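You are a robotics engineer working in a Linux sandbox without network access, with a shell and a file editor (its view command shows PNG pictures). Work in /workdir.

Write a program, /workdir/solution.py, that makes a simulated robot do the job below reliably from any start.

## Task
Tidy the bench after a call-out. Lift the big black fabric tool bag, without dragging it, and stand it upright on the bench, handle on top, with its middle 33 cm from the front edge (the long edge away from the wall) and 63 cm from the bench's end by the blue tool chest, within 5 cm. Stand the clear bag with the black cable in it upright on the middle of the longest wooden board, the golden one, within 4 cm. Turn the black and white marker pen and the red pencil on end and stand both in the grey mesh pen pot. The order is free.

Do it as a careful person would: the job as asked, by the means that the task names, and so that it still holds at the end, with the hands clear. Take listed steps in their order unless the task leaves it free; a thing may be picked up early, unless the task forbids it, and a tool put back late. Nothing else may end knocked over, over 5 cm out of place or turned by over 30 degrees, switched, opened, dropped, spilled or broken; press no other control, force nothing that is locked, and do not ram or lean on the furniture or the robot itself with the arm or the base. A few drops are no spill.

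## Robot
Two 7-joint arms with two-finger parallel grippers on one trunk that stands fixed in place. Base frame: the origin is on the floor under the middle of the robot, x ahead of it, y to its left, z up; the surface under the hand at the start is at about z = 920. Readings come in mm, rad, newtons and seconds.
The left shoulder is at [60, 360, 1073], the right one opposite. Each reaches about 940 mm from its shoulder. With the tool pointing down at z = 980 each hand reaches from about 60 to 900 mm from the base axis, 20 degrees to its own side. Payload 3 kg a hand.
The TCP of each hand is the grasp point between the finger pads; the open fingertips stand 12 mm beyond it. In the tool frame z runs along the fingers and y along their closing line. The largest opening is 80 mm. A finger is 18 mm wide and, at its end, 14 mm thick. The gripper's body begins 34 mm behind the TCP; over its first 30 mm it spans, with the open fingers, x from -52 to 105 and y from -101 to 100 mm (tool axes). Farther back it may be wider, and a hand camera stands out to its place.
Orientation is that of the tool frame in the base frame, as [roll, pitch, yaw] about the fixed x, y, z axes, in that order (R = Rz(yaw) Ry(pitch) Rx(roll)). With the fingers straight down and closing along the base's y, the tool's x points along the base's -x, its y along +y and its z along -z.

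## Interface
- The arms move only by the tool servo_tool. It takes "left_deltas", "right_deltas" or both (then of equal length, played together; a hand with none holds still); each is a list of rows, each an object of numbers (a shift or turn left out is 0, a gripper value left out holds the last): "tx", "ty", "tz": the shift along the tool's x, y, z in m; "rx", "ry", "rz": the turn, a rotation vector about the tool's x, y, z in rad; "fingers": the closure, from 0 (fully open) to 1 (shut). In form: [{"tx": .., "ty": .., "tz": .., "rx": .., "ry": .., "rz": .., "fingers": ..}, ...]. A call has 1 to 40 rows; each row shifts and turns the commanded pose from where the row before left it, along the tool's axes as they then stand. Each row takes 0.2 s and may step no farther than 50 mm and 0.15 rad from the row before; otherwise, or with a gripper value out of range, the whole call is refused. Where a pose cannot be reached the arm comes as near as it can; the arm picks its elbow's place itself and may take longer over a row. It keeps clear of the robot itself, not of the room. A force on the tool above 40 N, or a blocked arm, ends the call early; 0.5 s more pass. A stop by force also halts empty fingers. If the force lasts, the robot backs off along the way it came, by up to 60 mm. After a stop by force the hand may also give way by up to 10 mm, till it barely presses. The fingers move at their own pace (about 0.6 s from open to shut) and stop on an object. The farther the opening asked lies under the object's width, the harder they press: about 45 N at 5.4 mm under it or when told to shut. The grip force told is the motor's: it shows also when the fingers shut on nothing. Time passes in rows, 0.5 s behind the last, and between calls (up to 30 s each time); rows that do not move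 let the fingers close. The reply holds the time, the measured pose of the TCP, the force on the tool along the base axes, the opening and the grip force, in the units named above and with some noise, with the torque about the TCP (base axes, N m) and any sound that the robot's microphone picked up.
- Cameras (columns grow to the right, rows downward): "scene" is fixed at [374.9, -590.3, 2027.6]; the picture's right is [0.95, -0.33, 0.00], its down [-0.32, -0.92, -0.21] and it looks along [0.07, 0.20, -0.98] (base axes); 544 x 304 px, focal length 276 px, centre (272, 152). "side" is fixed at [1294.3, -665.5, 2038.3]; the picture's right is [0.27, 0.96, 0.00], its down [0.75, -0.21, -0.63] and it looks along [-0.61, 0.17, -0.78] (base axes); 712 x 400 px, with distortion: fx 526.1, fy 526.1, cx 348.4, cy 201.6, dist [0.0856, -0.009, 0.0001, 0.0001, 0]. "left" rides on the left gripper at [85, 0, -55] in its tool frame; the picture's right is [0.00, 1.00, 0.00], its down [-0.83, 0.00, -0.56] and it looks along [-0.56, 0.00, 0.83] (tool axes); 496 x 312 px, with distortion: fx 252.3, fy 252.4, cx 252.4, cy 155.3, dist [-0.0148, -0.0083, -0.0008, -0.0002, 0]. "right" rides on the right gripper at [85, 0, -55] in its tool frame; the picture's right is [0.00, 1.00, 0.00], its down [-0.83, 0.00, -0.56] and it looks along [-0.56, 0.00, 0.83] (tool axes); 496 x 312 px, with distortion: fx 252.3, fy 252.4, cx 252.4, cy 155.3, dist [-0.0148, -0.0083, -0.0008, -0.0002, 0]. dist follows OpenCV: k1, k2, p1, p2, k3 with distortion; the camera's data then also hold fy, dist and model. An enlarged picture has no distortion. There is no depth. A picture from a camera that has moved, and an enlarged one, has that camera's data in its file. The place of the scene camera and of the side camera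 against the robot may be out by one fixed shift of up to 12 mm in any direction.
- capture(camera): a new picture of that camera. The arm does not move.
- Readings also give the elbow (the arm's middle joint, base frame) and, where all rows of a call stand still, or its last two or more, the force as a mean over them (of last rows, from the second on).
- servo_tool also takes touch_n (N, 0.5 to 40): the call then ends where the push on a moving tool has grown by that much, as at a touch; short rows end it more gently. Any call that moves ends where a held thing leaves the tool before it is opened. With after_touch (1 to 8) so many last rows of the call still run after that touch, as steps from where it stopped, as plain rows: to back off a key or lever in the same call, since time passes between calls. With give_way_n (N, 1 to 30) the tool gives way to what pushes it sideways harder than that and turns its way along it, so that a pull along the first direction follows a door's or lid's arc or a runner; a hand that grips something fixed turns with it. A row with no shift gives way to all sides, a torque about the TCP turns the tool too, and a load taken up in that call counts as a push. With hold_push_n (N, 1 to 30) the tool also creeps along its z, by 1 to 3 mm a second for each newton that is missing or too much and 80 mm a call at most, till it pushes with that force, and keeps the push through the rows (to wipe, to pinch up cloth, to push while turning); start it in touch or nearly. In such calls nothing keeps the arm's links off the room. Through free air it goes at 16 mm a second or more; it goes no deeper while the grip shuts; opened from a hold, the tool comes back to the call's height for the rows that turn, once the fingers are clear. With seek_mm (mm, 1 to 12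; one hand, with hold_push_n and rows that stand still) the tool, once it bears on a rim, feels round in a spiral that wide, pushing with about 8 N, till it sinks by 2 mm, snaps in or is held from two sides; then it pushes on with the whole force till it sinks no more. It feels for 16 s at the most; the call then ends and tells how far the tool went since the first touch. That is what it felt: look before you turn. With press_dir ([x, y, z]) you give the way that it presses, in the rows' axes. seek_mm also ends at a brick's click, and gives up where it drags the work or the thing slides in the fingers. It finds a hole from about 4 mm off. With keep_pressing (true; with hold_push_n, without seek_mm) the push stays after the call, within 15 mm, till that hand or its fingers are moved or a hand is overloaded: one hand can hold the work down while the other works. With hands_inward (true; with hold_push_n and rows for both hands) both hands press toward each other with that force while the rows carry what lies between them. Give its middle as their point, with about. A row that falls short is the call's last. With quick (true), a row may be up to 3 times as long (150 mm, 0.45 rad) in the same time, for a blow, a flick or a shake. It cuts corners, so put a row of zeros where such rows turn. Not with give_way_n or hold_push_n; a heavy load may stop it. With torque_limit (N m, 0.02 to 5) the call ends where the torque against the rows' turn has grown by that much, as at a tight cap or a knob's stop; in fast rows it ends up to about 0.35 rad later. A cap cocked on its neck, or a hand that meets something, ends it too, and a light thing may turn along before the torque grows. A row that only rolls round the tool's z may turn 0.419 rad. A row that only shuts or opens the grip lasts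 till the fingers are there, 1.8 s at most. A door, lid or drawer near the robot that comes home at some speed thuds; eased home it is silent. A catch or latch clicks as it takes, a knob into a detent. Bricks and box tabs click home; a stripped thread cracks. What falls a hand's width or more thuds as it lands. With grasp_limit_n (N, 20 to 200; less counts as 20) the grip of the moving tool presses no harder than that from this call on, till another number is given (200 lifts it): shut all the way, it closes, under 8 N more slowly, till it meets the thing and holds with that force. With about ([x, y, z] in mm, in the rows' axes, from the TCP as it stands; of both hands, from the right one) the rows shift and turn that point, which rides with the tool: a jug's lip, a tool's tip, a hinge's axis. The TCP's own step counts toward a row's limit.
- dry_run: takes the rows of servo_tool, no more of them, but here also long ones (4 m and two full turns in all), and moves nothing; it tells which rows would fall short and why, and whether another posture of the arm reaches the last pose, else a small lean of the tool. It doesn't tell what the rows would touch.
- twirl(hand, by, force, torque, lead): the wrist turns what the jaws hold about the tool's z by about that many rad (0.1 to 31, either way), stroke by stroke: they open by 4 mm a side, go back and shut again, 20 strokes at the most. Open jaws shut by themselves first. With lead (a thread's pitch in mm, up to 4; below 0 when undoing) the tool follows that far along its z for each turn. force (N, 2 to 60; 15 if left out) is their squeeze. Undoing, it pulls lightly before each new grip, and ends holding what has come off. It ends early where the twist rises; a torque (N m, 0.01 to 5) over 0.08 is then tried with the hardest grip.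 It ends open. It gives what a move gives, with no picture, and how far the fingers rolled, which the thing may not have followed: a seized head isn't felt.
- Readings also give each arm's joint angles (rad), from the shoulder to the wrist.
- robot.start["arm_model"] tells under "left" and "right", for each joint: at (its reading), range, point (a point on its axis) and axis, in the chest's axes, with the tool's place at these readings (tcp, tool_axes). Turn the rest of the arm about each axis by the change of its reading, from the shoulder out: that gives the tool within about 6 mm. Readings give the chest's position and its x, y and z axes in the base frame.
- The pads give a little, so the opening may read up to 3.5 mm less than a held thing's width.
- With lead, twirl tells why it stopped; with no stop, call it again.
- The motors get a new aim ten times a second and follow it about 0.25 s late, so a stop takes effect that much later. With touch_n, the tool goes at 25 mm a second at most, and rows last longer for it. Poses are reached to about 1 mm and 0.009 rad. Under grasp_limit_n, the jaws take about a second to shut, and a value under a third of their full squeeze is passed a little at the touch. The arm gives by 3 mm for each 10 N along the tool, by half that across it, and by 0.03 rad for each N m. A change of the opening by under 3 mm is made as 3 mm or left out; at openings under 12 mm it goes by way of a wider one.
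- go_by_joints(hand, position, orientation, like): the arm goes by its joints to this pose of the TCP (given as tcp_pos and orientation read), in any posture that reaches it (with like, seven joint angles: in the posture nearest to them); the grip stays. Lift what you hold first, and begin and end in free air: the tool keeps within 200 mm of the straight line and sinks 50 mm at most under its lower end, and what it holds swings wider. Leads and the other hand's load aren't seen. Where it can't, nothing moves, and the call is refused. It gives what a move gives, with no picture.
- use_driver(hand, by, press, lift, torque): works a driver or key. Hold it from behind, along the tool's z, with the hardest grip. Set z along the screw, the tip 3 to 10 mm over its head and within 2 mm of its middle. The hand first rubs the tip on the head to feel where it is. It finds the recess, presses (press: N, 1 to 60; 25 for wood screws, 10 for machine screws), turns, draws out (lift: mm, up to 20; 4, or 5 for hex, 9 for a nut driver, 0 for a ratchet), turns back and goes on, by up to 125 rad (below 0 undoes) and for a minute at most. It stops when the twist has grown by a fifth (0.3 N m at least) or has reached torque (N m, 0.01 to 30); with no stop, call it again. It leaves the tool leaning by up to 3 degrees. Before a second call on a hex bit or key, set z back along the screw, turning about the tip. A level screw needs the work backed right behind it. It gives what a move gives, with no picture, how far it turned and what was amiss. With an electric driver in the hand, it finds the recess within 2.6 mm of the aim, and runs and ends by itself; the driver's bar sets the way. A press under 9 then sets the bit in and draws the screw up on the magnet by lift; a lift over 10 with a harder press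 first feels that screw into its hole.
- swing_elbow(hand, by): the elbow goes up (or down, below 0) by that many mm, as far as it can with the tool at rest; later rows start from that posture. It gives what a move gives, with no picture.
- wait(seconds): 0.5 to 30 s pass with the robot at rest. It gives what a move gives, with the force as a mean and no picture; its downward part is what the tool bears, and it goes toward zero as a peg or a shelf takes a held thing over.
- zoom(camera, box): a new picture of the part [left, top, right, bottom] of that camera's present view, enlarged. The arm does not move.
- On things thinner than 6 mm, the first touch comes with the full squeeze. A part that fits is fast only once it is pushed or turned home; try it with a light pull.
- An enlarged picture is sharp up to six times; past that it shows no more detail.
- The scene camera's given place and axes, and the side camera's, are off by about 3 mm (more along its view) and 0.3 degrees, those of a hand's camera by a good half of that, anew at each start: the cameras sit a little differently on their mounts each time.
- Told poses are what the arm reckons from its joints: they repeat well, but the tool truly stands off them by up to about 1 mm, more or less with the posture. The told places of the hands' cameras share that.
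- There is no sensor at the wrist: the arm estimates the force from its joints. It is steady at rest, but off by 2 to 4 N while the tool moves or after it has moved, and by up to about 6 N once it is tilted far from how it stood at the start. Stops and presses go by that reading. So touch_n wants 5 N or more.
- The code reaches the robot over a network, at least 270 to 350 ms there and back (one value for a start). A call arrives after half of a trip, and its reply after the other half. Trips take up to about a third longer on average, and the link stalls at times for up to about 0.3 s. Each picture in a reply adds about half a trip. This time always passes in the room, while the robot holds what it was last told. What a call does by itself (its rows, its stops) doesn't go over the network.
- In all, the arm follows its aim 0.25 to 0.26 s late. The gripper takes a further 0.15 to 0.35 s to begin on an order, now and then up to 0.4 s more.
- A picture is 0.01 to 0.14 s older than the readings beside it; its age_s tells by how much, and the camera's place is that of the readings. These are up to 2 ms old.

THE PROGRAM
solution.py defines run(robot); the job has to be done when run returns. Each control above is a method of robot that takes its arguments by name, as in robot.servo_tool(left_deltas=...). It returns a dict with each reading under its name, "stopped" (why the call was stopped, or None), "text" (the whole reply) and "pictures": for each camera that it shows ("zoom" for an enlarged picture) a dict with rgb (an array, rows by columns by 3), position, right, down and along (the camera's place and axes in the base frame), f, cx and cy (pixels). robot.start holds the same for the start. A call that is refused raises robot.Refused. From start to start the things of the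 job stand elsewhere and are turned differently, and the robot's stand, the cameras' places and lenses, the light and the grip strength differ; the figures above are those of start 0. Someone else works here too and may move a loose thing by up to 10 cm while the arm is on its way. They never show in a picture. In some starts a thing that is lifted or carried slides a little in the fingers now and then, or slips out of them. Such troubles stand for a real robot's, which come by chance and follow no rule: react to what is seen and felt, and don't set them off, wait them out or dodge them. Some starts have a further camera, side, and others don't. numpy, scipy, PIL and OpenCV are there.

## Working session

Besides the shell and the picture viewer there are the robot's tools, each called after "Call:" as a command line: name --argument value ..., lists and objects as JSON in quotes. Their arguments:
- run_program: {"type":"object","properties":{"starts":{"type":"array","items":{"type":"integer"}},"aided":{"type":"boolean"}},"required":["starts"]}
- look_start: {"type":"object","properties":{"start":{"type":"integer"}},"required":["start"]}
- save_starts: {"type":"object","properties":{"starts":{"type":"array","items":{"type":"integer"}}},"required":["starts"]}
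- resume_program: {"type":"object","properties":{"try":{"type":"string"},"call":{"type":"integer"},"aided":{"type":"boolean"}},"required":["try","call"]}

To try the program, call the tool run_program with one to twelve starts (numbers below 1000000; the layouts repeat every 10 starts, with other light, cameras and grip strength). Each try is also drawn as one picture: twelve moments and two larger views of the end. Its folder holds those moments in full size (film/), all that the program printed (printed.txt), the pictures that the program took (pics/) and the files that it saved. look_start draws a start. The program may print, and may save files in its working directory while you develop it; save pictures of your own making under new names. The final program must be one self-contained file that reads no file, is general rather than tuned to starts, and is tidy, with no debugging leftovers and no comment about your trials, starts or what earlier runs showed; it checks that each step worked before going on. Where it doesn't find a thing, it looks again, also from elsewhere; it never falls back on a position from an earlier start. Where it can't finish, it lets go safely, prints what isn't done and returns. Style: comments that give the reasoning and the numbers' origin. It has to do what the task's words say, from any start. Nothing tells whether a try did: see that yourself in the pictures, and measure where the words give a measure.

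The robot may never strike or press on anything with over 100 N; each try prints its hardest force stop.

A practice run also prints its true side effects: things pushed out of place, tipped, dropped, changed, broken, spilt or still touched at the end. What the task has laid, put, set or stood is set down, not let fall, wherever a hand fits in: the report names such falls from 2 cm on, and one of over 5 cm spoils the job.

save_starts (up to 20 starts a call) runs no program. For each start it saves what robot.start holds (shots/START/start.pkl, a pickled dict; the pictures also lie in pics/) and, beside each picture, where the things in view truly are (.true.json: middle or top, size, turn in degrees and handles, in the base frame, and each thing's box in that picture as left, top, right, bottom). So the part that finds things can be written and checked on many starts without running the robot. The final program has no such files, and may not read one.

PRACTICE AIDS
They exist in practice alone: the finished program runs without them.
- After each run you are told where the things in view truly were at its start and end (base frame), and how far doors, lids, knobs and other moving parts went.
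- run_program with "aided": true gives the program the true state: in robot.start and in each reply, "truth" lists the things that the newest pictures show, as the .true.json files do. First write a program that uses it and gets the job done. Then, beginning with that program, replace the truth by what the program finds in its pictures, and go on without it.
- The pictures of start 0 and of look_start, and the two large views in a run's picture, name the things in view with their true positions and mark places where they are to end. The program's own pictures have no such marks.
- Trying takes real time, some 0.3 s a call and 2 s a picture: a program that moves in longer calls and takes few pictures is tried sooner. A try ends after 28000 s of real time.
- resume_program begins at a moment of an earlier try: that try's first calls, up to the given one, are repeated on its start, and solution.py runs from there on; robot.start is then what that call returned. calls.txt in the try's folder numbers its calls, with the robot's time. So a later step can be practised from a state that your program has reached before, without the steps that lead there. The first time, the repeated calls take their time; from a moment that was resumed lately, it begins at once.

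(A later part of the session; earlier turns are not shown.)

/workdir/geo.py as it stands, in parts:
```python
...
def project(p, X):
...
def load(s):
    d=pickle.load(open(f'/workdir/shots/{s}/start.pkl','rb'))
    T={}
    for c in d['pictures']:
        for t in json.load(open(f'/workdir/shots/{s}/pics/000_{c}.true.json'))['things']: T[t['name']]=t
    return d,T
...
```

View /workdir/v/a.png

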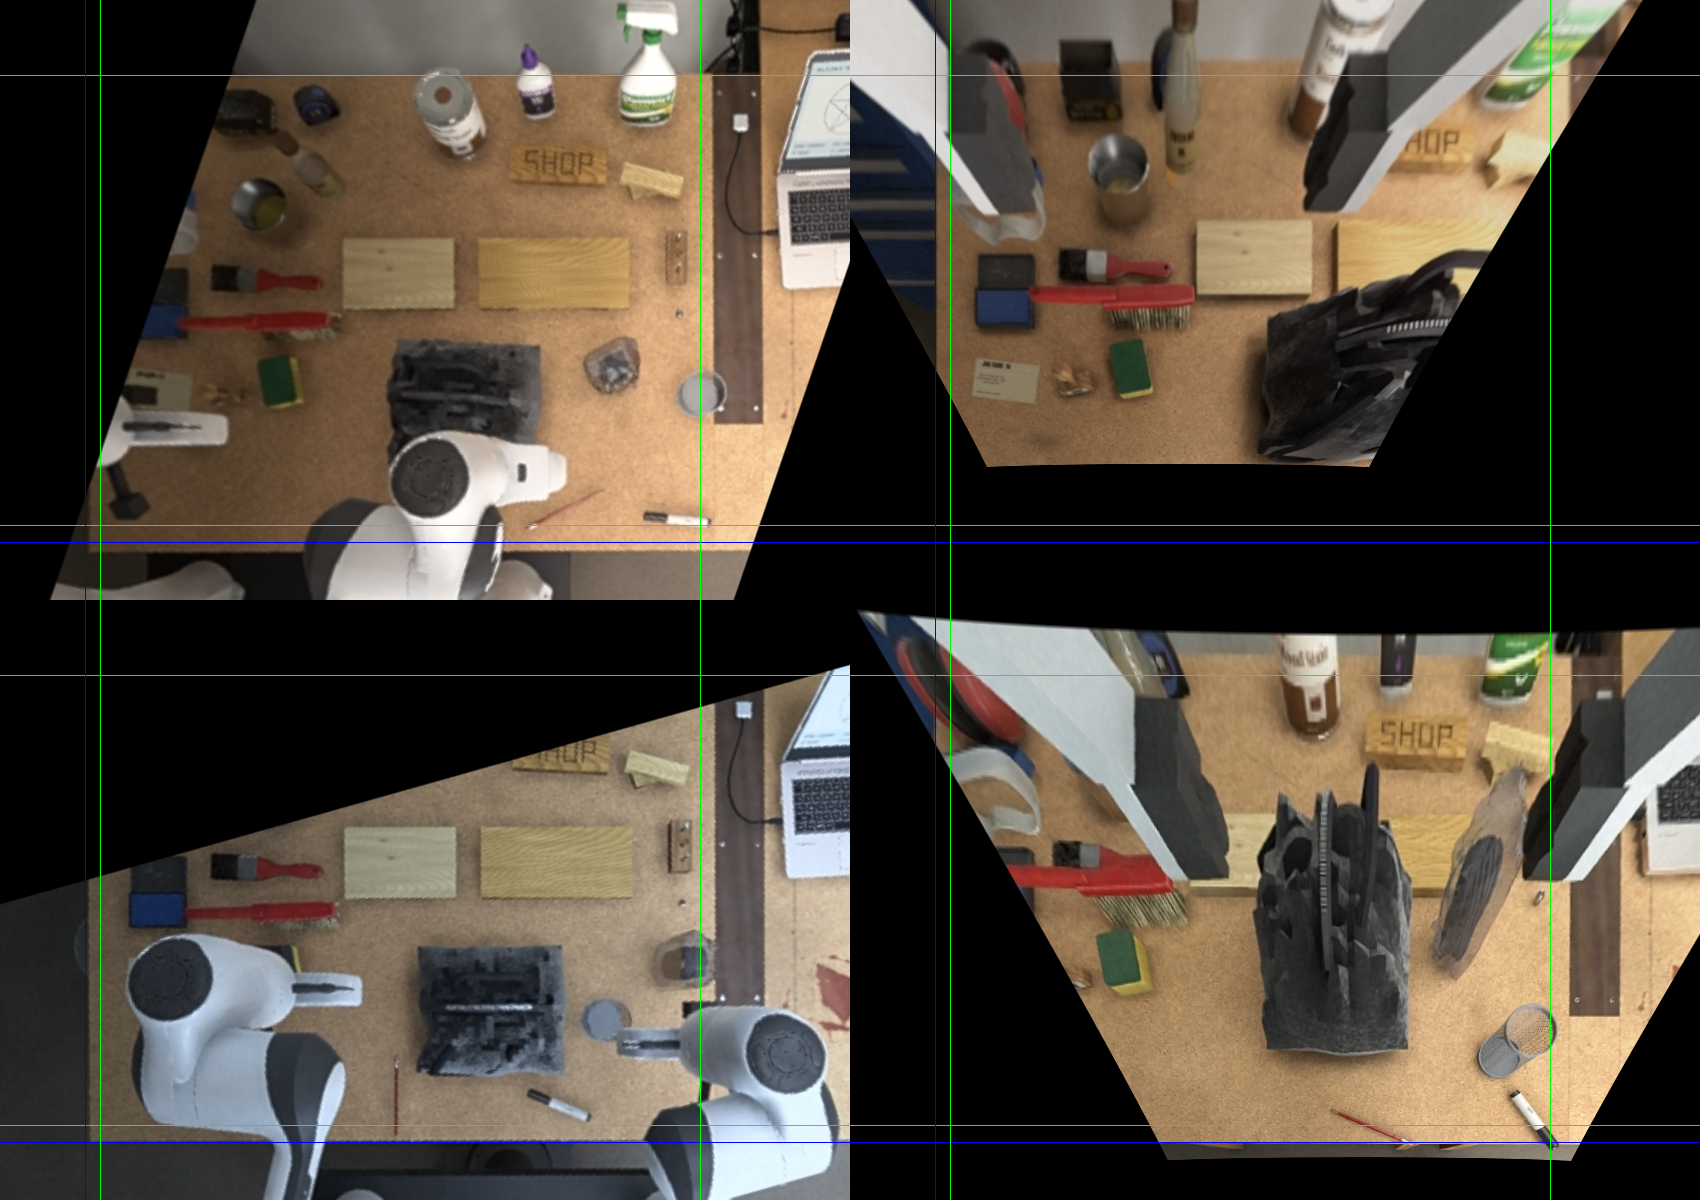

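```bash
cd /workdir; cat > lib0.py <<'E'
import numpy as np, cv2, pickle, time
from scipy.spatial.transform import Rotation as Rot
UP=np.array([0,0,1.])
def unit(v): v=np.asarray(v,float); return v/np.linalg.norm(v)
def rot(axis,a): return Rot.from_rotvec(unit(axis)*a).as_matrix()
def tool(z,x):
    z=unit(z); x=unit(np.asarray(x,float)-z*(z@np.asarray(x,float))); return np.column_stack([x,np.cross(z,x),z])
def lookpose(cam,target,down):
    al=unit(np.asarray(target,float)-cam); dn=unit(np.asarray(down,float)-al*(al@np.asarray(down,float)))
    s,c=0.5615,0.8275
    x=-s*al-c*dn; z=c*al-s*dn
    R=tool(z,x); return np.asarray(cam,float)-R@np.array([85,0,-55.]),R
class Bot:
    def __init__(s,robot): s.r=robot; s.st=robot.start; s.n=0
    def pose(s,h): return np.array(s.st[h+'_tcp_pos']),Rot.from_euler('xyz',s.st[h+'_orientation']).as_matrix()
    def take(s,rep):
        if h_ok(rep): s.st=rep
        return rep
    def rows(s,p0,R0,p1,R1,step,turn):
        w=Rot.from_matrix(R0.T@R1).as_rotvec(); n=int(max(1,np.ceil(np.linalg.norm(p1-p0)/step),np.ceil(np.linalg.norm(w)/turn)))
        rows=[]; R=R0; dR=Rot.from_rotvec(w/n).as_matrix()
        for i in range(n):
            t=R.T@(p1-p0)/n/1000; rows.append(dict(tx=t[0],ty=t[1],tz=t[2],rx=w[0]/n,ry=w[1]/n,rz=w[2]/n)); R=R@dR
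        return rows
    def move(s,h,p,R=None,step=40,turn=0.12,fingers=None,**kw):
        p0,R0=s.pose(h); R=R0 if R is None else R
        rows=s.rows(p0,R0,np.asarray(p,float),R,step,turn)
        if fingers is not None: rows[0]['fingers']=fingers
        for i in range(0,len(rows),40):
            rep=s.take(s.r.servo_tool(**{h+'_deltas':rows[i:i+40]},**kw))
            if rep['stopped']: print('STOP',rep['stopped']); break
        e=s.pose(h)[0]-p
        print('move',h,np.round(p),'err',np.round(e,1),'rot',round(np.linalg.norm(Rot.from_matrix(s.pose(h)[1].T@R).as_rotvec()),3),'F',s.st[h+'_force'],'T',s.st[h+'_wrist_torque'],'w',s.st[h+'_width'],'t',s.st['t'],list(rep.get('pictures',{})))
        return rep
    def grip(s,h,f,**kw):
        rep=s.take(s.r.servo_tool(**{h+'_deltas':[dict(fingers=f)]},**kw)); print('grip',f,s.st[h+'_width'],s.st[h+'_gripper_force'],s.st[h+'_force'],s.st['t']); return rep
    def joints(s,h,p,R,like=None):
        kw={} if like is None else dict(like=list(like))
        rep=s.take(s.r.go_by_joints(hand=h,position=[float(v) for v in p],orientation=[float(v) for v in Rot.from_matrix(R).as_euler('xyz')],**kw))
        print('joints',h,np.round(p),np.round(s.pose(h)[0]-p,1),rep['stopped'],s.st[h+'_joint angles'],s.st['t']); return rep
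def h_ok(rep): return 'left_tcp_pos' in rep
def truth(rep): 
    t=rep['truth']; t=t['things'] if isinstance(t,dict) else t
    return {k['name']:k for k in t}
E
cat lib0.py > solution.py; cat >> solution.py <<'E'
def run(robot):
    b=Bot(robot); T=truth(robot.start)
    print([a for a in dir(robot) if not a.startswith('_')])
    out=[]
    bag=np.array(T['packed tool bag']['centre']); cab=np.array(T['bagged cable']['centre'])
    p,R=b.pose('right'); rep=b.move('right',p+[0,0,100]); print(rep['text']); print(rep.keys())
    p,R=b.pose('left'); rep=b.move('left',[300,500,1400])
    r=robot.capture(camera='right'); print(r['text'],r.keys())
    r=robot.zoom(camera='side',box=[430,0,630,112]); print(r['text'],r.keys(),{k:(v if k!='rgb' else v.shape) for k,v in r['pictures']['zoom'].items()})
    for az in (-60,-20,20,60):
        for el in (45,80):
            a=np.radians(az); e=np.radians(el); d=np.array([np.cos(a),np.sin(a),0])
            cam=bag+[0,0,40]+ (-d*np.cos(e)+UP*np.sin(e))*380
            p,R=lookpose(cam,bag+[0,0,40],-UP*np.cos(e)*-1+d*np.sin(e))
            try:
                b.joints('right',p,R)
                r=robot.capture(camera='right'); out.append(r['pictures']['right'])
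            except robot.Refused as ex: print('refused',ex)
    r=robot.zoom(camera='right',box=[148,56,348,256]); print({k:(v if k!='rgb' else v.shape) for k,v in r['pictures']['zoom'].items()})
    r=robot.dry_run(right_deltas=[dict(tz=-0.9)]); print(r)
    pickle.dump(out,open('bagviews.pkl','wb'))
E
```

```text
(no output)
```

Call:
run_program --starts '[0]' --aided true

```text
start 0: the program ran to its end; ended at 31 s after 22 calls; force stops 0; side effects: none; picture: runs/002_start0/film.png
truly, at the start (base frame, mm): packed tool bag middle [466.0, -315.0, 1042.0], turned -93.0 degrees; bench wing top top [670.0, -170.0, 920.0], turned -90.0 degrees; bagged cable middle [534.0, -598.0, 1020.0], turned -64.0 degrees; oak sign board middle [740.0, -480.0, 929.0], turned -90.0 degrees; marker pen middle [249.0, -724.0, 929.0], turned 84.0 degrees; pen pot middle [493.0, -765.0, 969.0], turned -49.0 degrees; pencil middle [267.0, -497.0, 924.0], turned -64.0 degrees; sponge middle [525.0, 65.0, 936.0]; bench brush middle [635.0, 90.0, 959.0], turned -88.0 degrees; rubber stamp middle [500.0, 175.0, 959.0], turned -78.0 degrees
truly, at the end (base frame, mm): packed tool bag middle [466.0, -315.0, 1042.0], turned -93.0 degrees; bench wing top top [670.0, -170.0, 920.0], turned -90.0 degrees; bagged cable middle [534.0, -598.0, 1020.0], turned -64.0 degrees; oak sign board middle [740.0, -480.0, 929.0], turned -90.0 degrees; marker pen middle [249.0, -724.0, 929.0], turned 84.0 degrees; pen pot middle [493.0, -765.0, 969.0], turned -49.0 degrees; pencil middle [267.0, -497.0, 924.0], turned -64.0 degrees
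': 0.065, 'rgb': (398, 712, 3)}
joints right [ 379. -164. 1313.] [ 0.5 -0.2  0.1] None [-0.438, -0.75, 0.656, 1.95, 0.262, 1.74, 1.194] 9.1
joints right [ 461. -306. 1371.] [-0.3  0.7  0.4] None [-0.284, -0.239, 0.168, 1.546, 0.421, 2.058, 1.079] 11.6
joints right [ 302. -255. 1313.] [-0.2 -0.4 -0.1] None [0.407, -0.927, 0.054, 2.244, -0.087, 1.689, 0.773] 14.4
joints right [ 456. -311. 1371.] [-0.2 -0.1  0.4] None [0.065, -0.087, -0.044, 1.342, 0.192, 2.272, 0.466] 17.6
joints right [ 302. -375. 1313.] [-0.3 -0.1 -0.4] None [-0.117, -1.012, -0.01, 2.29, 0.079, 1.693, -0.456] 20.8
joints right [ 456. -319. 1371.] [0.1 0.2 0.7] None [0.061, -0.058, 0.093, 1.299, -0.101, 2.314, -0.246] 23.9
joints right [ 379. -466. 1313.] [ 0.  -0.1  0.1] None [0.412, -0.794, -0.485, 2.065, -0.178, 1.705, -1.038] 27.0
joints right [ 461. -324. 1371.] [-0.   0.1  0.4] None [0.333, -0.178, -0.049, 1.473, -0.351, 2.133, -0.904] 29.6
{'position': array([ 433.8, -370.8, 1456.2]), 'right': array([-8.656e-01,  5.008e-01,  1.000e-04]), 'down': array([0.4934, 0.8526, 0.1724]), 'along': array([ 0.0863,  0.1492, -0.9851]), 'f': 391.1, 'cx': 254.8, 'cy': 154.4, 'age_s': 0.037, 'rgb': (312, 496, 3)}
{'stopped': None, 'text': 'right hand would fall short: row 1 (row 1: the arm is stretched; short by 801.0 mm and 0.0 rad; no clear posture reaches the last pose from here)', 'right hand would fall short': 'row 1 (row 1: the arm is stretched; short by 801.0 mm and 0.0 rad; no clear posture reaches the last pose from here)', 'truth': [{'name': 'packed tool bag', 'centre': [466.0, -315.0, 1042.0], 'size': [270.0, 257.0, 245.0], 'yaw': -93.0, 'tilt': 0, 'foot_top_z': [920.0, 1165.0]}, {'name': 'bench wing top', 'top': [670.0, -170.0, 920.0], 'size': [1200.0, 900.0], 'yaw': -90.0}, {'name': 'bagged cable', 'centre':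 [534.0, -598.0, 1020.0], 'size': [104.0, 84.0, 200.0], 'yaw': -64.0, 'tilt': 0, 'foot_top_z': [920.0, 1120.0]}, {'name': 'oak sign board', 'centre': [740.0, -480.0, 929.0], 'size': [300.0, 140.0, 18.0], 'yaw': -90.0, 'tilt': 0, 'foot_top_z': [920.0, 938.0]}, {'name': 'marker pen', 'centre': [249.0, -724.0, 929.0], 'size': [135.0, 20.0, 18.0], 'yaw': 84.0, 'tilt': 0, 'foot_top_z': [920.0, 938.0]}, {'name': 'pen pot', 'centre': [493.0, -765.0, 969.0], 'size': [80.0, 80.0, 98.0], 'yaw': -49.0, 'tilt': 0, 'foot_top_z': [920.0, 1018.0]}, {'name': 'pencil', 'centre': [267.0, -497.0, 924.0], 'size': [172.0, 8.0, 8.0], 'yaw': -64.0, 'tilt': 0, 'foot_top_z': [920.0, 928.0]}], 'pictures': {}}
```

```bash
cd /workdir; ls runs/002_start0 runs/002_start0/pics runs/002_start0/film; head -c 5000 runs/002_start0/printed.txt; cat runs/002_start0/calls.txt | cut -c1-200
```

```text
runs/002_start0:
bagviews.pkl
calls.txt
film
film.png
pics
printed.txt
solution.py

runs/002_start0/film:
00_0s.png
01_5s.png
02_5s.png
03_12s.png
04_12s.png
05_18s.png
06_18s.png
07_24s.png
08_24s.png
09_30s.png
10_30s.png
11_31s.png

runs/002_start0/pics:
000_left.json
000_left.png
000_right.json
000_right.png
000_scene.json
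000_scene.png
000_side.json
000_side.png
004_right.json
004_right.png
005_zoom.json
005_zoom.png
007_right.json
007_right.png
010_right.json
010_right.png
012_right.json
012_right.png
015_right.json
015_right.png
017_right.json
017_right.png
020_right.json
020_right.png
022_right.json
022_right.png
025_right.json
025_right.png
026_zoom.json
026_zoom.png
['Refused', 'start']
move right [ 357. -434. 1370.] err [ 0.1 -0.4  0. ] rot 0.001 F [0.0, 0.1, 0.9] T [0.17, 0.03, 0.06] w 80.0 t 1.4 []
t: 1.4
left_tcp_pos: [410.5, -16.5, 1309.0]
left_orientation: [-3.141, 0.0, -3.141]
left_force: [0.1, -0.1, 0.0]
left_wrist_torque: [0.01, 0.0, 0.01]
left_width: 80.0
left_gripper_force: 0.2
left_joint angles: [0.674, -0.096, 0.136, 1.566, 0.014, 1.672, 0.812]
left_elbow: [93.0, 318.9, 1395.0]
right_tcp_pos: [357.4, -433.9, 1370.5]
right_orientation: [-3.142, 0.001, -3.141]
right_force: [0.0, 0.1, 0.9]
right_wrist_torque: [0.17, 0.03, 0.06]
right_width: 80.0
right_gripper_force: 0.1
right_joint angles: [-0.047, -0.637, -0.106, 1.876, -0.066, 1.897, -0.154]
right_elbow: [-61.9, -363.0, 1376.0]
right joints allow a turn about the tool's z of: [4.014, -5.76]
chest position: [-0.0, -0.0, 1073.0]
chest axes: [[1.0, 0.0, -0.0001], [0.0, 1.0, 0.0001], [0.0001, -0.0001, 1.0]]
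dict_keys(['stopped', 'text', 't', 'left_tcp_pos', 'left_orientation', 'left_force', 'left_wrist_torque', 'left_width', 'left_gripper_force', 'left_joint angles', 'left_elbow', 'right_tcp_pos', 'right_orientation', 'right_force', 'right_wrist_torque', 'right_width', 'right_gripper_force', 'right_joint angles', 'right_elbow', "right joints allow a turn about the tool's z of", 'chest position', 'chest axes', 'truth', 'pictures'])
move left [ 300  500 1400] err [-0.6  0.7 -0.1] rot 0.004 F [0.5, -0.4, 1.5] T [-0.01, 0.03, -0.03] w 80.0 t 5.1 []
taken dict_keys(['stopped', 'text', 'taken', 'truth', 'pictures'])
3.57 times; it has an f, cx and cy of its own dict_keys(['stopped', 'text', '3.57 times; it has an f, cx and cy of its own', 'truth', 'pictures']) {'position': array([1294.3, -665.5, 2038.3]), 'right': array([0.2731, 0.962 , 0.    ]), 'down': array([ 0.7473, -0.2122, -0.6297]), 'along': array([-0.6058,  0.172 , -0.7768]), 'f': 1878.5, 'cx': -278.2, 'cy': 709.8, 'age_s': 0.065, 'rgb': (398, 712, 3)}
joints right [ 379. -164. 1313.] [ 0.5 -0.2  0.1] None [-0.438, -0.75, 0.656, 1.95, 0.262, 1.74, 1.194] 9.1
joints right [ 461. -306. 1371.] [-0.3  0.7  0.4] None [-0.284, -0.239, 0.168, 1.546, 0.421, 2.058, 1.079] 11.6
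joints right [ 302. -255. 1313.] [-0.2 -0.4 -0.1] None [0.407, -0.927, 0.054, 2.244, -0.087, 1.689, 0.773] 14.4
joints right [ 456. -311. 1371.] [-0.2 -0.1  0.4] None [0.065, -0.087, -0.044, 1.342, 0.192, 2.272, 0.466] 17.6
joints right [ 302. -375. 1313.] [-0.3 -0.1 -0.4] None [-0.117, -1.012, -0.01, 2.29, 0.079, 1.693, -0.456] 20.8
joints right [ 456. -319. 1371.] [0.1 0.2 0.7] None [0.061, -0.058, 0.093, 1.299, -0.101, 2.314, -0.246] 23.9
joints right [ 379. -466. 1313.] [ 0.  -0.1  0.1] None [0.412, -0.794, -0.485, 2.065, -0.178, 1.705, -1.038] 27.0
joints right [ 461. -324. 1371.] [-0.   0.1  0.4] None [0.333, -0.178, -0.049, 1.473, -0.351, 2.133, -0.904] 29.6
{'position': array([ 433.8, -370.8, 1456.2]), 'right': array([-8.656e-01,  5.008e-01,  1.000e-04]), 'down': array([0.4934, 0.8526, 0.1724]), 'along': array([ 0.0863,  0.1492, -0.9851]), 'f': 391.1, 'cx': 254.8, 'cy': 154.4, 'age_s': 0.037, 'rgb': (312, 496, 3)}
{'stopped': None, 'text': 'right hand would fall short: row 1 (row 1: the arm is stretched; short by 801.0 mm and 0.0 rad; no clear posture reaches the last pose from here)', 'right hand would fall short': 'row 1 (row 1: the arm is stretched; short by 801.0 mm and 0.0 rad; no clear posture reaches the last pose from here)', 'truth': [{'name': 'packed tool bag', 'centre': [466.0, -315.0, 1042.0], 'size': [270.0, 257.0, 245.0], 'yaw': -93.0, 'tilt': 0, 'foot_top_z': [920.0, 1165.0]}, {'name': 'bench wing top', 'top': [670.0, -170.0, 920.0], 'size': [1200.0, 900.0], 'yaw': -90.0}, {'name': 'bagged cable', 'centre': [534.0, -598.0, 1020.0], 'size': [104.0, 84.0, 200.0], 'yaw': -64.0, 'tilt': 0, 'foot_top_z': [920.0, 1120.0]}, {'name': 'oak sign board', 'centre': [740.0, -480.0, 929.0], 'size': [300.0, 140.0, 18.0], 'yaw': -90.0, 'tilt': 0, 'foot_top_z': [920.0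, 938.0]}, {'name': 'marker pen', 'centre': [249.0, -724.0, 929.0], 'size': [135.0, 20.0, 18.0], 'yaw': 84.0, 'tilt': 0, 'foot_top_z': [920.0, 938.0]}, {'name': 'pen pot', 'centre': [493.0, -765.0, 969.0], 'size': [80.0, 80.0, 98.0], 'yaw': -49.0, 'tilt': 0, 'foot_top_z': [920.0, 1018.0]}, {'name': 'pencil', 'centre': [267.0, -497.0, 924.0], 'size': [172.0, 8.0, 8.0], 'yaw': -64.0, 'tilt': 0, 'foot_top_z': [920.0, 928.0]}], 'pictures': {}}
1 1.4 s servo_tool
2 5.1 s servo_tool
3 5.4 s capture
4 6.0 s zoom
5 9.1 s go_by_joints
6 9.5 s capture
7 11.6 s go_by_joints
8 12.0 s capture
9 14.4 s go_by_joints
10 14.8 s capture
11 17.6 s go_by_joints
12 18.0 s capture
13 20.8 s go_by_joints
14 21.1 s capture
15 23.9 s go_by_joints
16 24.4 s capture
17 27.0 s go_by_joints
18 27.4 s capture
19 29.6 s go_by_joints
20 30.0 s capture
21 30.7 s zoom
22 31.2 s dry_run
```

```bash
cd /workdir; cat > tile.py <<'E'
import sys,cv2,numpy as np
out,cols,w=sys.argv[1],int(sys.argv[2]),int(sys.argv[3]); ims=[]
for f in sys.argv[4:]:
    a=cv2.imread(f); a=cv2.resize(a,(w,int(a.shape[0]*w/a.shape[1])),interpolation=cv2.INTER_AREA if w<a.shape[1] else cv2.INTER_CUBIC)
    cv2.putText(a,f.split('/')[-1][:-4],(3,12),0,0.45,(0,255,0),1); ims.append(a)
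h=max(a.shape[0] for a in ims); rows=-(-len(ims)//cols); W=np.zeros((rows*h,cols*w,3),np.uint8)
for i,a in enumerate(ims): W[i//cols*h:i//cols*h+a.shape[0],i%cols*w:(i%cols+1)*w]=a
cv2.imwrite(out,W)
E
python3 tile.py v/a.png 3 560 runs/002_start0/pics/0{05,07,10,12,15,17,20,22,26}*.png
```

```text
(no output)
```

View /workdir/v/a.png

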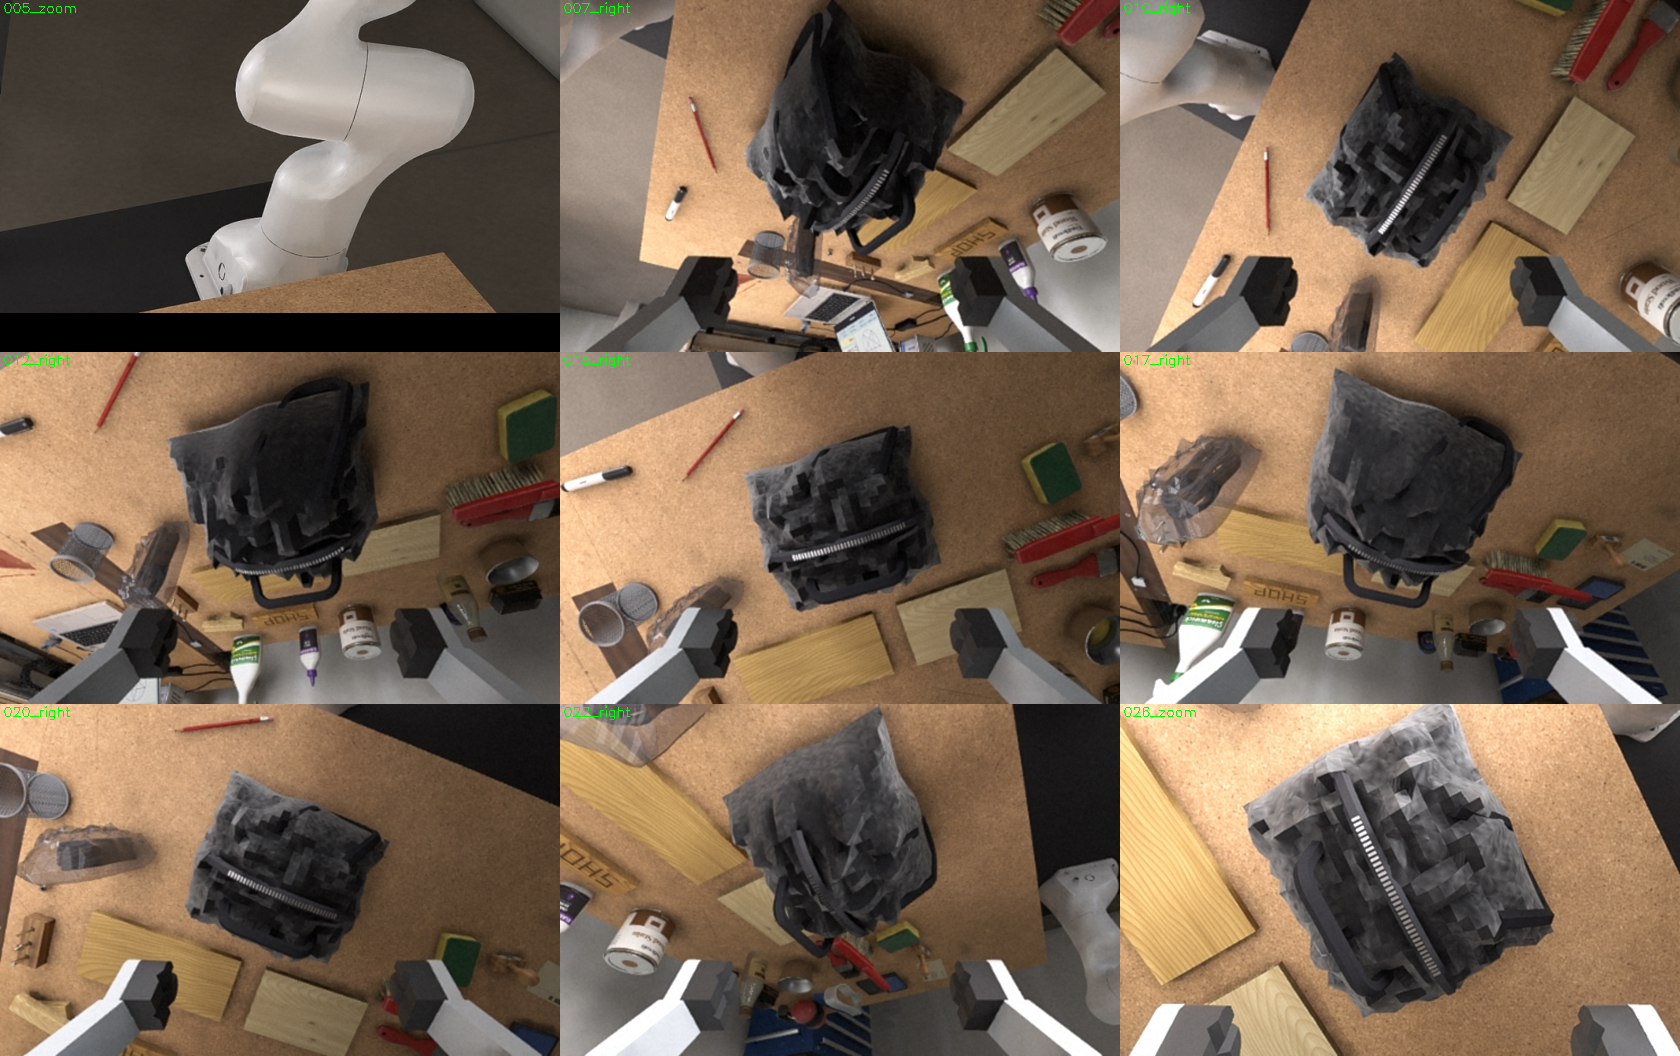

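```bash
cd /workdir; cat >> geo.py <<'E'
def plane(p,o,ex,ey,nx,ny,res,off=0.0):
    i,j=np.meshgrid(np.arange(nx),np.arange(ny))
    X=np.asarray(o,float)+res*(i[...,None]*np.asarray(ex)+j[...,None]*np.asarray(ey))
    uv=(project(p,X)-off).astype(np.float32)
    return cv2.remap(p['rgb'],uv[...,0],uv[...,1],cv2.INTER_CUBIC)
def loadpic(f):
    p=json.load(open(f[:-4]+'.json')); p['rgb']=cv2.imread(f)[...,::-1].copy(); return p
def frame(t):
    a=np.radians(t['yaw']); return np.array(t['centre'][:2]+[920.]),np.array([np.cos(a),np.sin(a),0]),np.array([-np.sin(a),np.cos(a),0])
def gam(a,g=0.55): return (255*(a/255.)**g).astype(np.uint8)
def grid(im,x0,y0,res,step=20,flip=False):
    im=im.copy(); h,w=im.shape[:2]
    for v in range(-400,401,step):
        u=int(round((v-x0)/res))
        if 0<=u<w:
            cv2.line(im,(u,0),(u,6),(0,255,0),1)
            if v%(2*step)==0: cv2.putText(im,str(v),(u-10,18),0,0.35,(0,255,0),1)
        r=int(round((y0-v)/res))
        if 0<=r<h:
            cv2.line(im,(0,r),(6,r),(0,255,0),1)
            if v%(2*step)==0: cv2.putText(im,str(v),(8,r+4),0,0.35,(0,255,0),1)
        for v2 in range(-400,401,step):
            r=int(round((y0-v2)/res))
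            if 0<=u<w and 0<=r<h: im[r,u]=(0,255,255)
    return im
E
cat > t2.py <<'E'
from geo import *
d,T=load(0); c,ex,ey=frame(T['packed tool bag']); up=np.array([0,0,1.])
ims=[]
for f in ['010_right','015_right','026_zoom']:
    p=loadpic(f'runs/002_start0/pics/{f}.png')
    ims.append(grid(gam(plane(p,c+up*240-ex*150+ey*150,ex,-ey,540,540,300/540)),-150,150,300/540))
for f in ['007_right','012_right','017_right']:
    p=loadpic(f'runs/002_start0/pics/{f}.png')
    ims.append(grid(gam(plane(p,c+up*300-ex*150+ey*57,ex,-up,540,400,300/540)),-150,300,300/540))
cv2.imwrite('v/a.png',np.vstack([np.hstack(ims[:3]),np.hstack(ims[3:])])[...,::-1])
E
python3 t2.py
```

```text
(no output)
```

View /workdir/v/a.png

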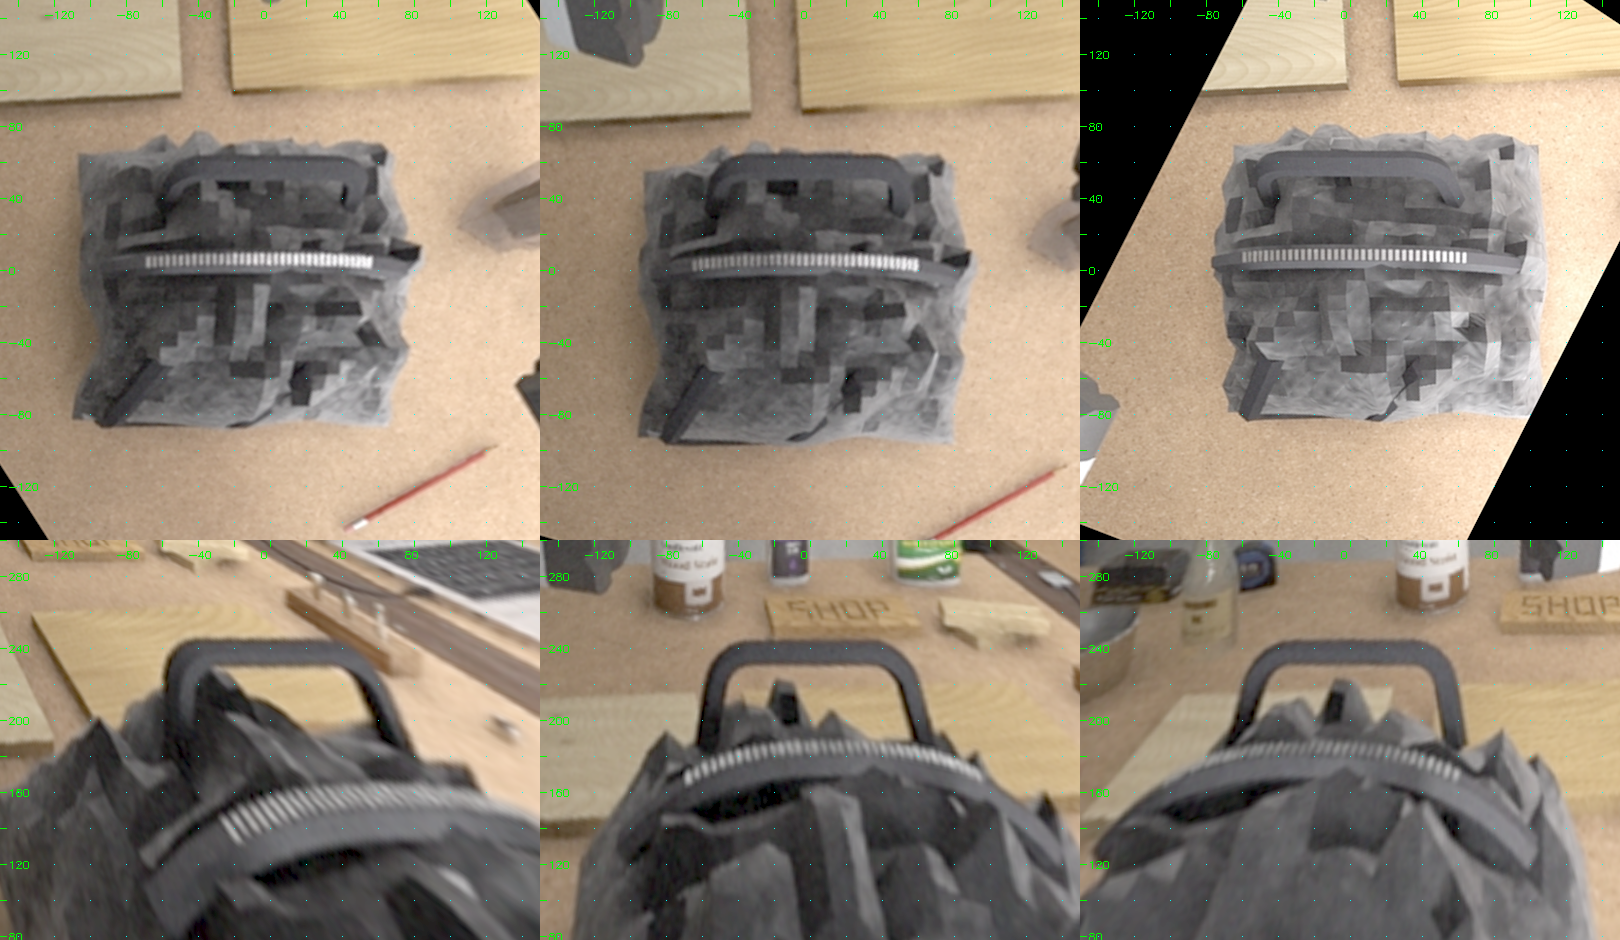

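```bash
cd /workdir; cat lib0.py > solution.py; cat >> solution.py <<'E'
def show(b,n):
    r=b.r.capture(camera='side'); t=truth(r).get(n); print('   ',n,t and (t['centre'],t['yaw'],t['tilt'],t['foot_top_z']))
def run(robot):
    b=Bot(robot); T=truth(robot.start)
    bag=np.array(T['packed tool bag']['centre']); cab=np.array(T['bagged cable']['centre'])
    b.move('left',[300,500,1400])
    p,R=b.pose('right'); rep=b.move('right',p+[0,0,80])
    for az,el in ((-90,35),(-64,35),(-35,35),(0,35),(26,35),(60,35),(26,65),(-20,89),(-64,65)):
            a=np.radians(az); e=np.radians(el); d=np.array([np.cos(a),np.sin(a),0])
            cam=cab+[0,0,40]+ (-d*np.cos(e)+UP*np.sin(e))*(420 if az<-30 else 330)
            p,R=lookpose(cam,cab+[0,0,20],UP*np.cos(e)+d*np.sin(e))
            try:
                b.joints('right',p,R)
                r=robot.zoom(camera='right',box=[130,80,375,230])
            except robot.Refused as ex: print('refused',ex)
    a=np.radians(T['packed tool bag']['yaw']); ex=np.array([np.cos(a),np.sin(a),0]); ey=np.cross(UP,ex)
    H=bag*[1,1,0]+56*ey+[0,0,920+237]
    R=tool(-UP,ex*-1)
    b.joints('right',H+[0,0,120],R)
    robot.capture(camera='right')
    b.move('right',H+[0,0,30],R,fingers=0.5)
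    robot.capture(camera='right')
    b.move('right',H+[0,0,-2],R,touch_n=8)
    robot.capture(camera='right')
    b.grip('right',1.0)
    robot.capture(camera='right')
    show(b,'packed tool bag')
    for k in range(8):
        b.move('right',H+[0,0,-2+12*(k+1)],R,step=4)
        show(b,'packed tool bag')
    robot.capture(camera='right')
    r=robot.wait(seconds=2); print(r['right_force'],r['right_wrist_torque'],r['right_width'],r['right_gripper_force'])
    show(b,'packed tool bag')
E
```

```text
(no output)
```

Call:
run_program --starts '[0]' --aided true

```text
start 0: the program ran to its end; ended at 63 s after 47 calls; force stops 0; side effects: tool bag is still touched; picture: runs/003_start0/film.png
truly, at the start (base frame, mm): packed tool bag middle [466.0, -315.0, 1042.0], turned -93.0 degrees; bench wing top top [670.0, -170.0, 920.0], turned -90.0 degrees; bagged cable middle [534.0, -598.0, 1020.0], turned -64.0 degrees; oak sign board middle [740.0, -480.0, 929.0], turned -90.0 degrees; marker pen middle [249.0, -724.0, 929.0], turned 84.0 degrees; pen pot middle [493.0, -765.0, 969.0], turned -49.0 degrees; pencil middle [267.0, -497.0, 924.0], turned -64.0 degrees; sponge middle [525.0, 65.0, 936.0]; bench brush middle [635.0, 90.0, 959.0], turned -88.0 degrees; rubber stamp middle [500.0, 175.0, 959.0], turned -78.0 degrees
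truly, at the end (base frame, mm): packed tool bag middle [502.0, -317.0, 1124.0], turned -93.0 degrees; bench wing top top [670.0, -170.0, 920.0], turned -90.0 degrees; bagged cable middle [534.0, -598.0, 1020.0], turned -64.0 degrees; oak sign board middle [740.0, -480.0, 929.0], turned -90.0 degrees; marker pen middle [249.0, -724.0, 929.0], turned 84.0 degrees; pen pot middle [493.0, -765.0, 969.0], turned -49.0 degrees; pencil middle [267.0, -497.0, 924.0], turned -64.0 degrees; maple plaque middle [740.0, -170.0, 929.0], turned -90.0 degrees
3.] [ 0.3 -0.2  0. ] None [-0.651, 0.028, -0.248, 1.644, 0.3, 1.592, -1.962] 22.2
joints right [ 475. -627. 1289.] [ 0.2  0.5 -0.4] None [-0.846, -0.119, 0.312, 1.625, -0.117, 1.726, -1.002] 25.2
refused it found no way there; nothing moved
joints right [ 489. -505. 1371.] [0.3 0.  0.5] None [-0.67, -0.11, 0.253, 1.381, 0.152, 2.002, 0.752] 29.8
joints right [ 522. -318. 1277.] [-0.1  0.1  0.1] None [-1.173, -0.565, 0.908, 1.819, 0.443, 1.688, 1.33] 32.5
move right [ 522. -318. 1187.] err [ 0.1  0.  -0.2] rot 0.009 F [-1.0, -0.8, 2.2] T [0.19, -0.13, 0.16] w 40.0 t 34.6 []
move right [ 522. -318. 1155.] err [ 0.2 -0.4 -0.4] rot 0.005 F [1.2, -1.3, 0.7] T [0.22, 0.06, 0.23] w 40.0 t 37.4 []
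grip 1.0 11.1 45.5 [6.8, -1.9, 0.8] 39.7
    packed tool bag ([466.0, -314.0, 1043.0], -93.0, 0, [920.0, 1166.0])
move right [ 522. -318. 1167.] err [-2.5 -0.5 -7.5] rot 0.008 F [-3.5, -0.5, -19.1] T [-0.02, -0.3, -0.02] w 10.7 t 42.5 []
    packed tool bag ([465.0, -315.0, 1046.0], -93.0, 2, [919.0, 1172.0])
move right [ 522. -318. 1179.] err [1.2 0.  7.2] rot 0.008 F [-0.4, -1.1, -25.2] T [0.27, -0.27, 0.14] w 10.3 t 45.0 []
    packed tool bag ([493.0, -316.0, 1062.0], -93.0, 14, [913.0, 1212.0])
move right [ 522. -318. 1191.] err [0.2 0.6 0.1] rot 0.006 F [-1.5, -0.3, -23.8] T [0.03, -0.28, 0.01] w 10.3 t 47.1 []
    packed tool bag ([496.0, -317.0, 1066.0], -93.0, 16, [912.0, 1220.0])
move right [ 522. -318. 1203.] err [-0.2 -0.9 -0.6] rot 0.006 F [-1.6, -1.1, -24.2] T [0.25, -0.33, 0.17] w 10.5 t 49.3 []
    packed tool bag ([500.0, -318.0, 1076.0], -93.0, 18, [919.0, 1233.0])
move right [ 522. -318. 1215.] err [-0.   0.2  0.5] rot 0.005 F [0.1, -1.1, -23.8] T [0.11, -0.13, -0.02] w 10.5 t 51.5 []
    packed tool bag ([500.0, -317.0, 1089.0], -93.0, 18, [933.0, 1245.0])
move right [ 522. -318. 1227.] err [-0.4  0.   0.1] rot 0.009 F [-1.0, -1.1, -25.2] T [0.21, -0.26, 0.0] w 10.5 t 53.7 []
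    packed tool bag ([500.0, -317.0, 1100.0], -93.0, 18, [945.0, 1256.0])
move right [ 522. -318. 1239.] err [-0.   0.2 -0.1] rot 0.007 F [0.1, -0.9, -25.3] T [0.11, -0.24, 0.0] w 10.5 t 55.8 []
    packed tool bag ([501.0, -318.0, 1113.0], -93.0, 18, [955.0, 1270.0])
move right [ 522. -318. 1251.] err [0.1 0.  0.4] rot 0.004 F [-0.3, -0.9, -24.7] T [0.31, -0.07, 0.09] w 10.5 t 58.3 []
    packed tool bag ([501.0, -317.0, 1124.0], -93.0, 18, [967.0, 1282.0])
[0.1, -1.5, -25.5] [0.16, -0.16, 0.11] 10.5 45.1
    packed tool bag ([502.0, -317.0, 1124.0], -93.0, 18, [967.0, 1282.0])
```

```bash
cd /workdir; ls runs/003_start0/pics/*.png | xargs -n1 basename | tr '\n' ' '; head -12 runs/003_start0/printed.txt; python3 tile.py v/a.png 4 440 runs/003_start0/pics/*zoom.png $(ls runs/003_start0/pics/*right.png | tail -5) $(ls runs/003_start0/pics/*side.png | tail -1)
```

```text
000_left.png 000_right.png 000_scene.png 000_side.png 005_zoom.png 008_zoom.png 010_zoom.png 013_zoom.png 015_zoom.png 018_zoom.png 020_zoom.png 024_zoom.png 026_right.png 028_right.png 031_right.png 033_right.png 035_side.png 037_side.png 039_side.png 042_side.png 044_side.png 047_side.png 049_side.png 051_side.png 054_side.png 055_right.png 057_side.png move left [ 300  500 1400] err [ 0.2 -0.6 -0.3] rot 0.0 F [-1.1, -0.3, 1.5] T [0.07, -0.15, -0.04] w 80.0 t 4.4 []
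move right [ 357. -434. 1351.] err [0.1 0.5 0.7] rot 0.001 F [-0.4, -2.0, -0.3] T [0.23, -0.07, 0.05] w 80.0 t 5.7 []
joints right [ 534. -352. 1276.] [0.  0.2 0.2] None [-1.428, -0.813, 1.03, 1.812, 0.389, 1.635, 1.117] 9.0
joints right [ 426. -377. 1276.] [-0.7 -0.3 -0.5] None [-0.956, -0.949, 0.628, 2.218, 0.307, 1.482, 0.646] 11.5
joints right [ 333. -457. 1276.] [-0.5 -0.2 -0.1] None [-0.485, -1.031, 0.106, 2.449, 0.035, 1.4, 0.192] 14.0
joints right [ 362. -598. 1223.] [-0.3  0.   0.5] None [-0.162, -0.794, -0.431, 2.398, -0.159, 1.213, -0.482] 16.6
joints right [ 379. -674. 1223.] [0.3 0.4 0.3] None [0.255, -0.731, -0.85, 2.143, -0.274, 1.339, -0.922] 18.9
joints right [ 448. -747. 1223.] [ 0.3 -0.2  0. ] None [-0.651, 0.028, -0.248, 1.644, 0.3, 1.592, -1.962] 22.2
joints right [ 475. -627. 1289.] [ 0.2  0.5 -0.4] None [-0.846, -0.119, 0.312, 1.625, -0.117, 1.726, -1.002] 25.2
refused it found no way there; nothing moved
joints right [ 489. -505. 1371.] [0.3 0.  0.5] None [-0.67, -0.11, 0.253, 1.381, 0.152, 2.002, 0.752] 29.8
joints right [ 522. -318. 1277.] [-0.1  0.1  0.1] None [-1.173, -0.565, 0.908, 1.819, 0.443, 1.688, 1.33] 32.5
```

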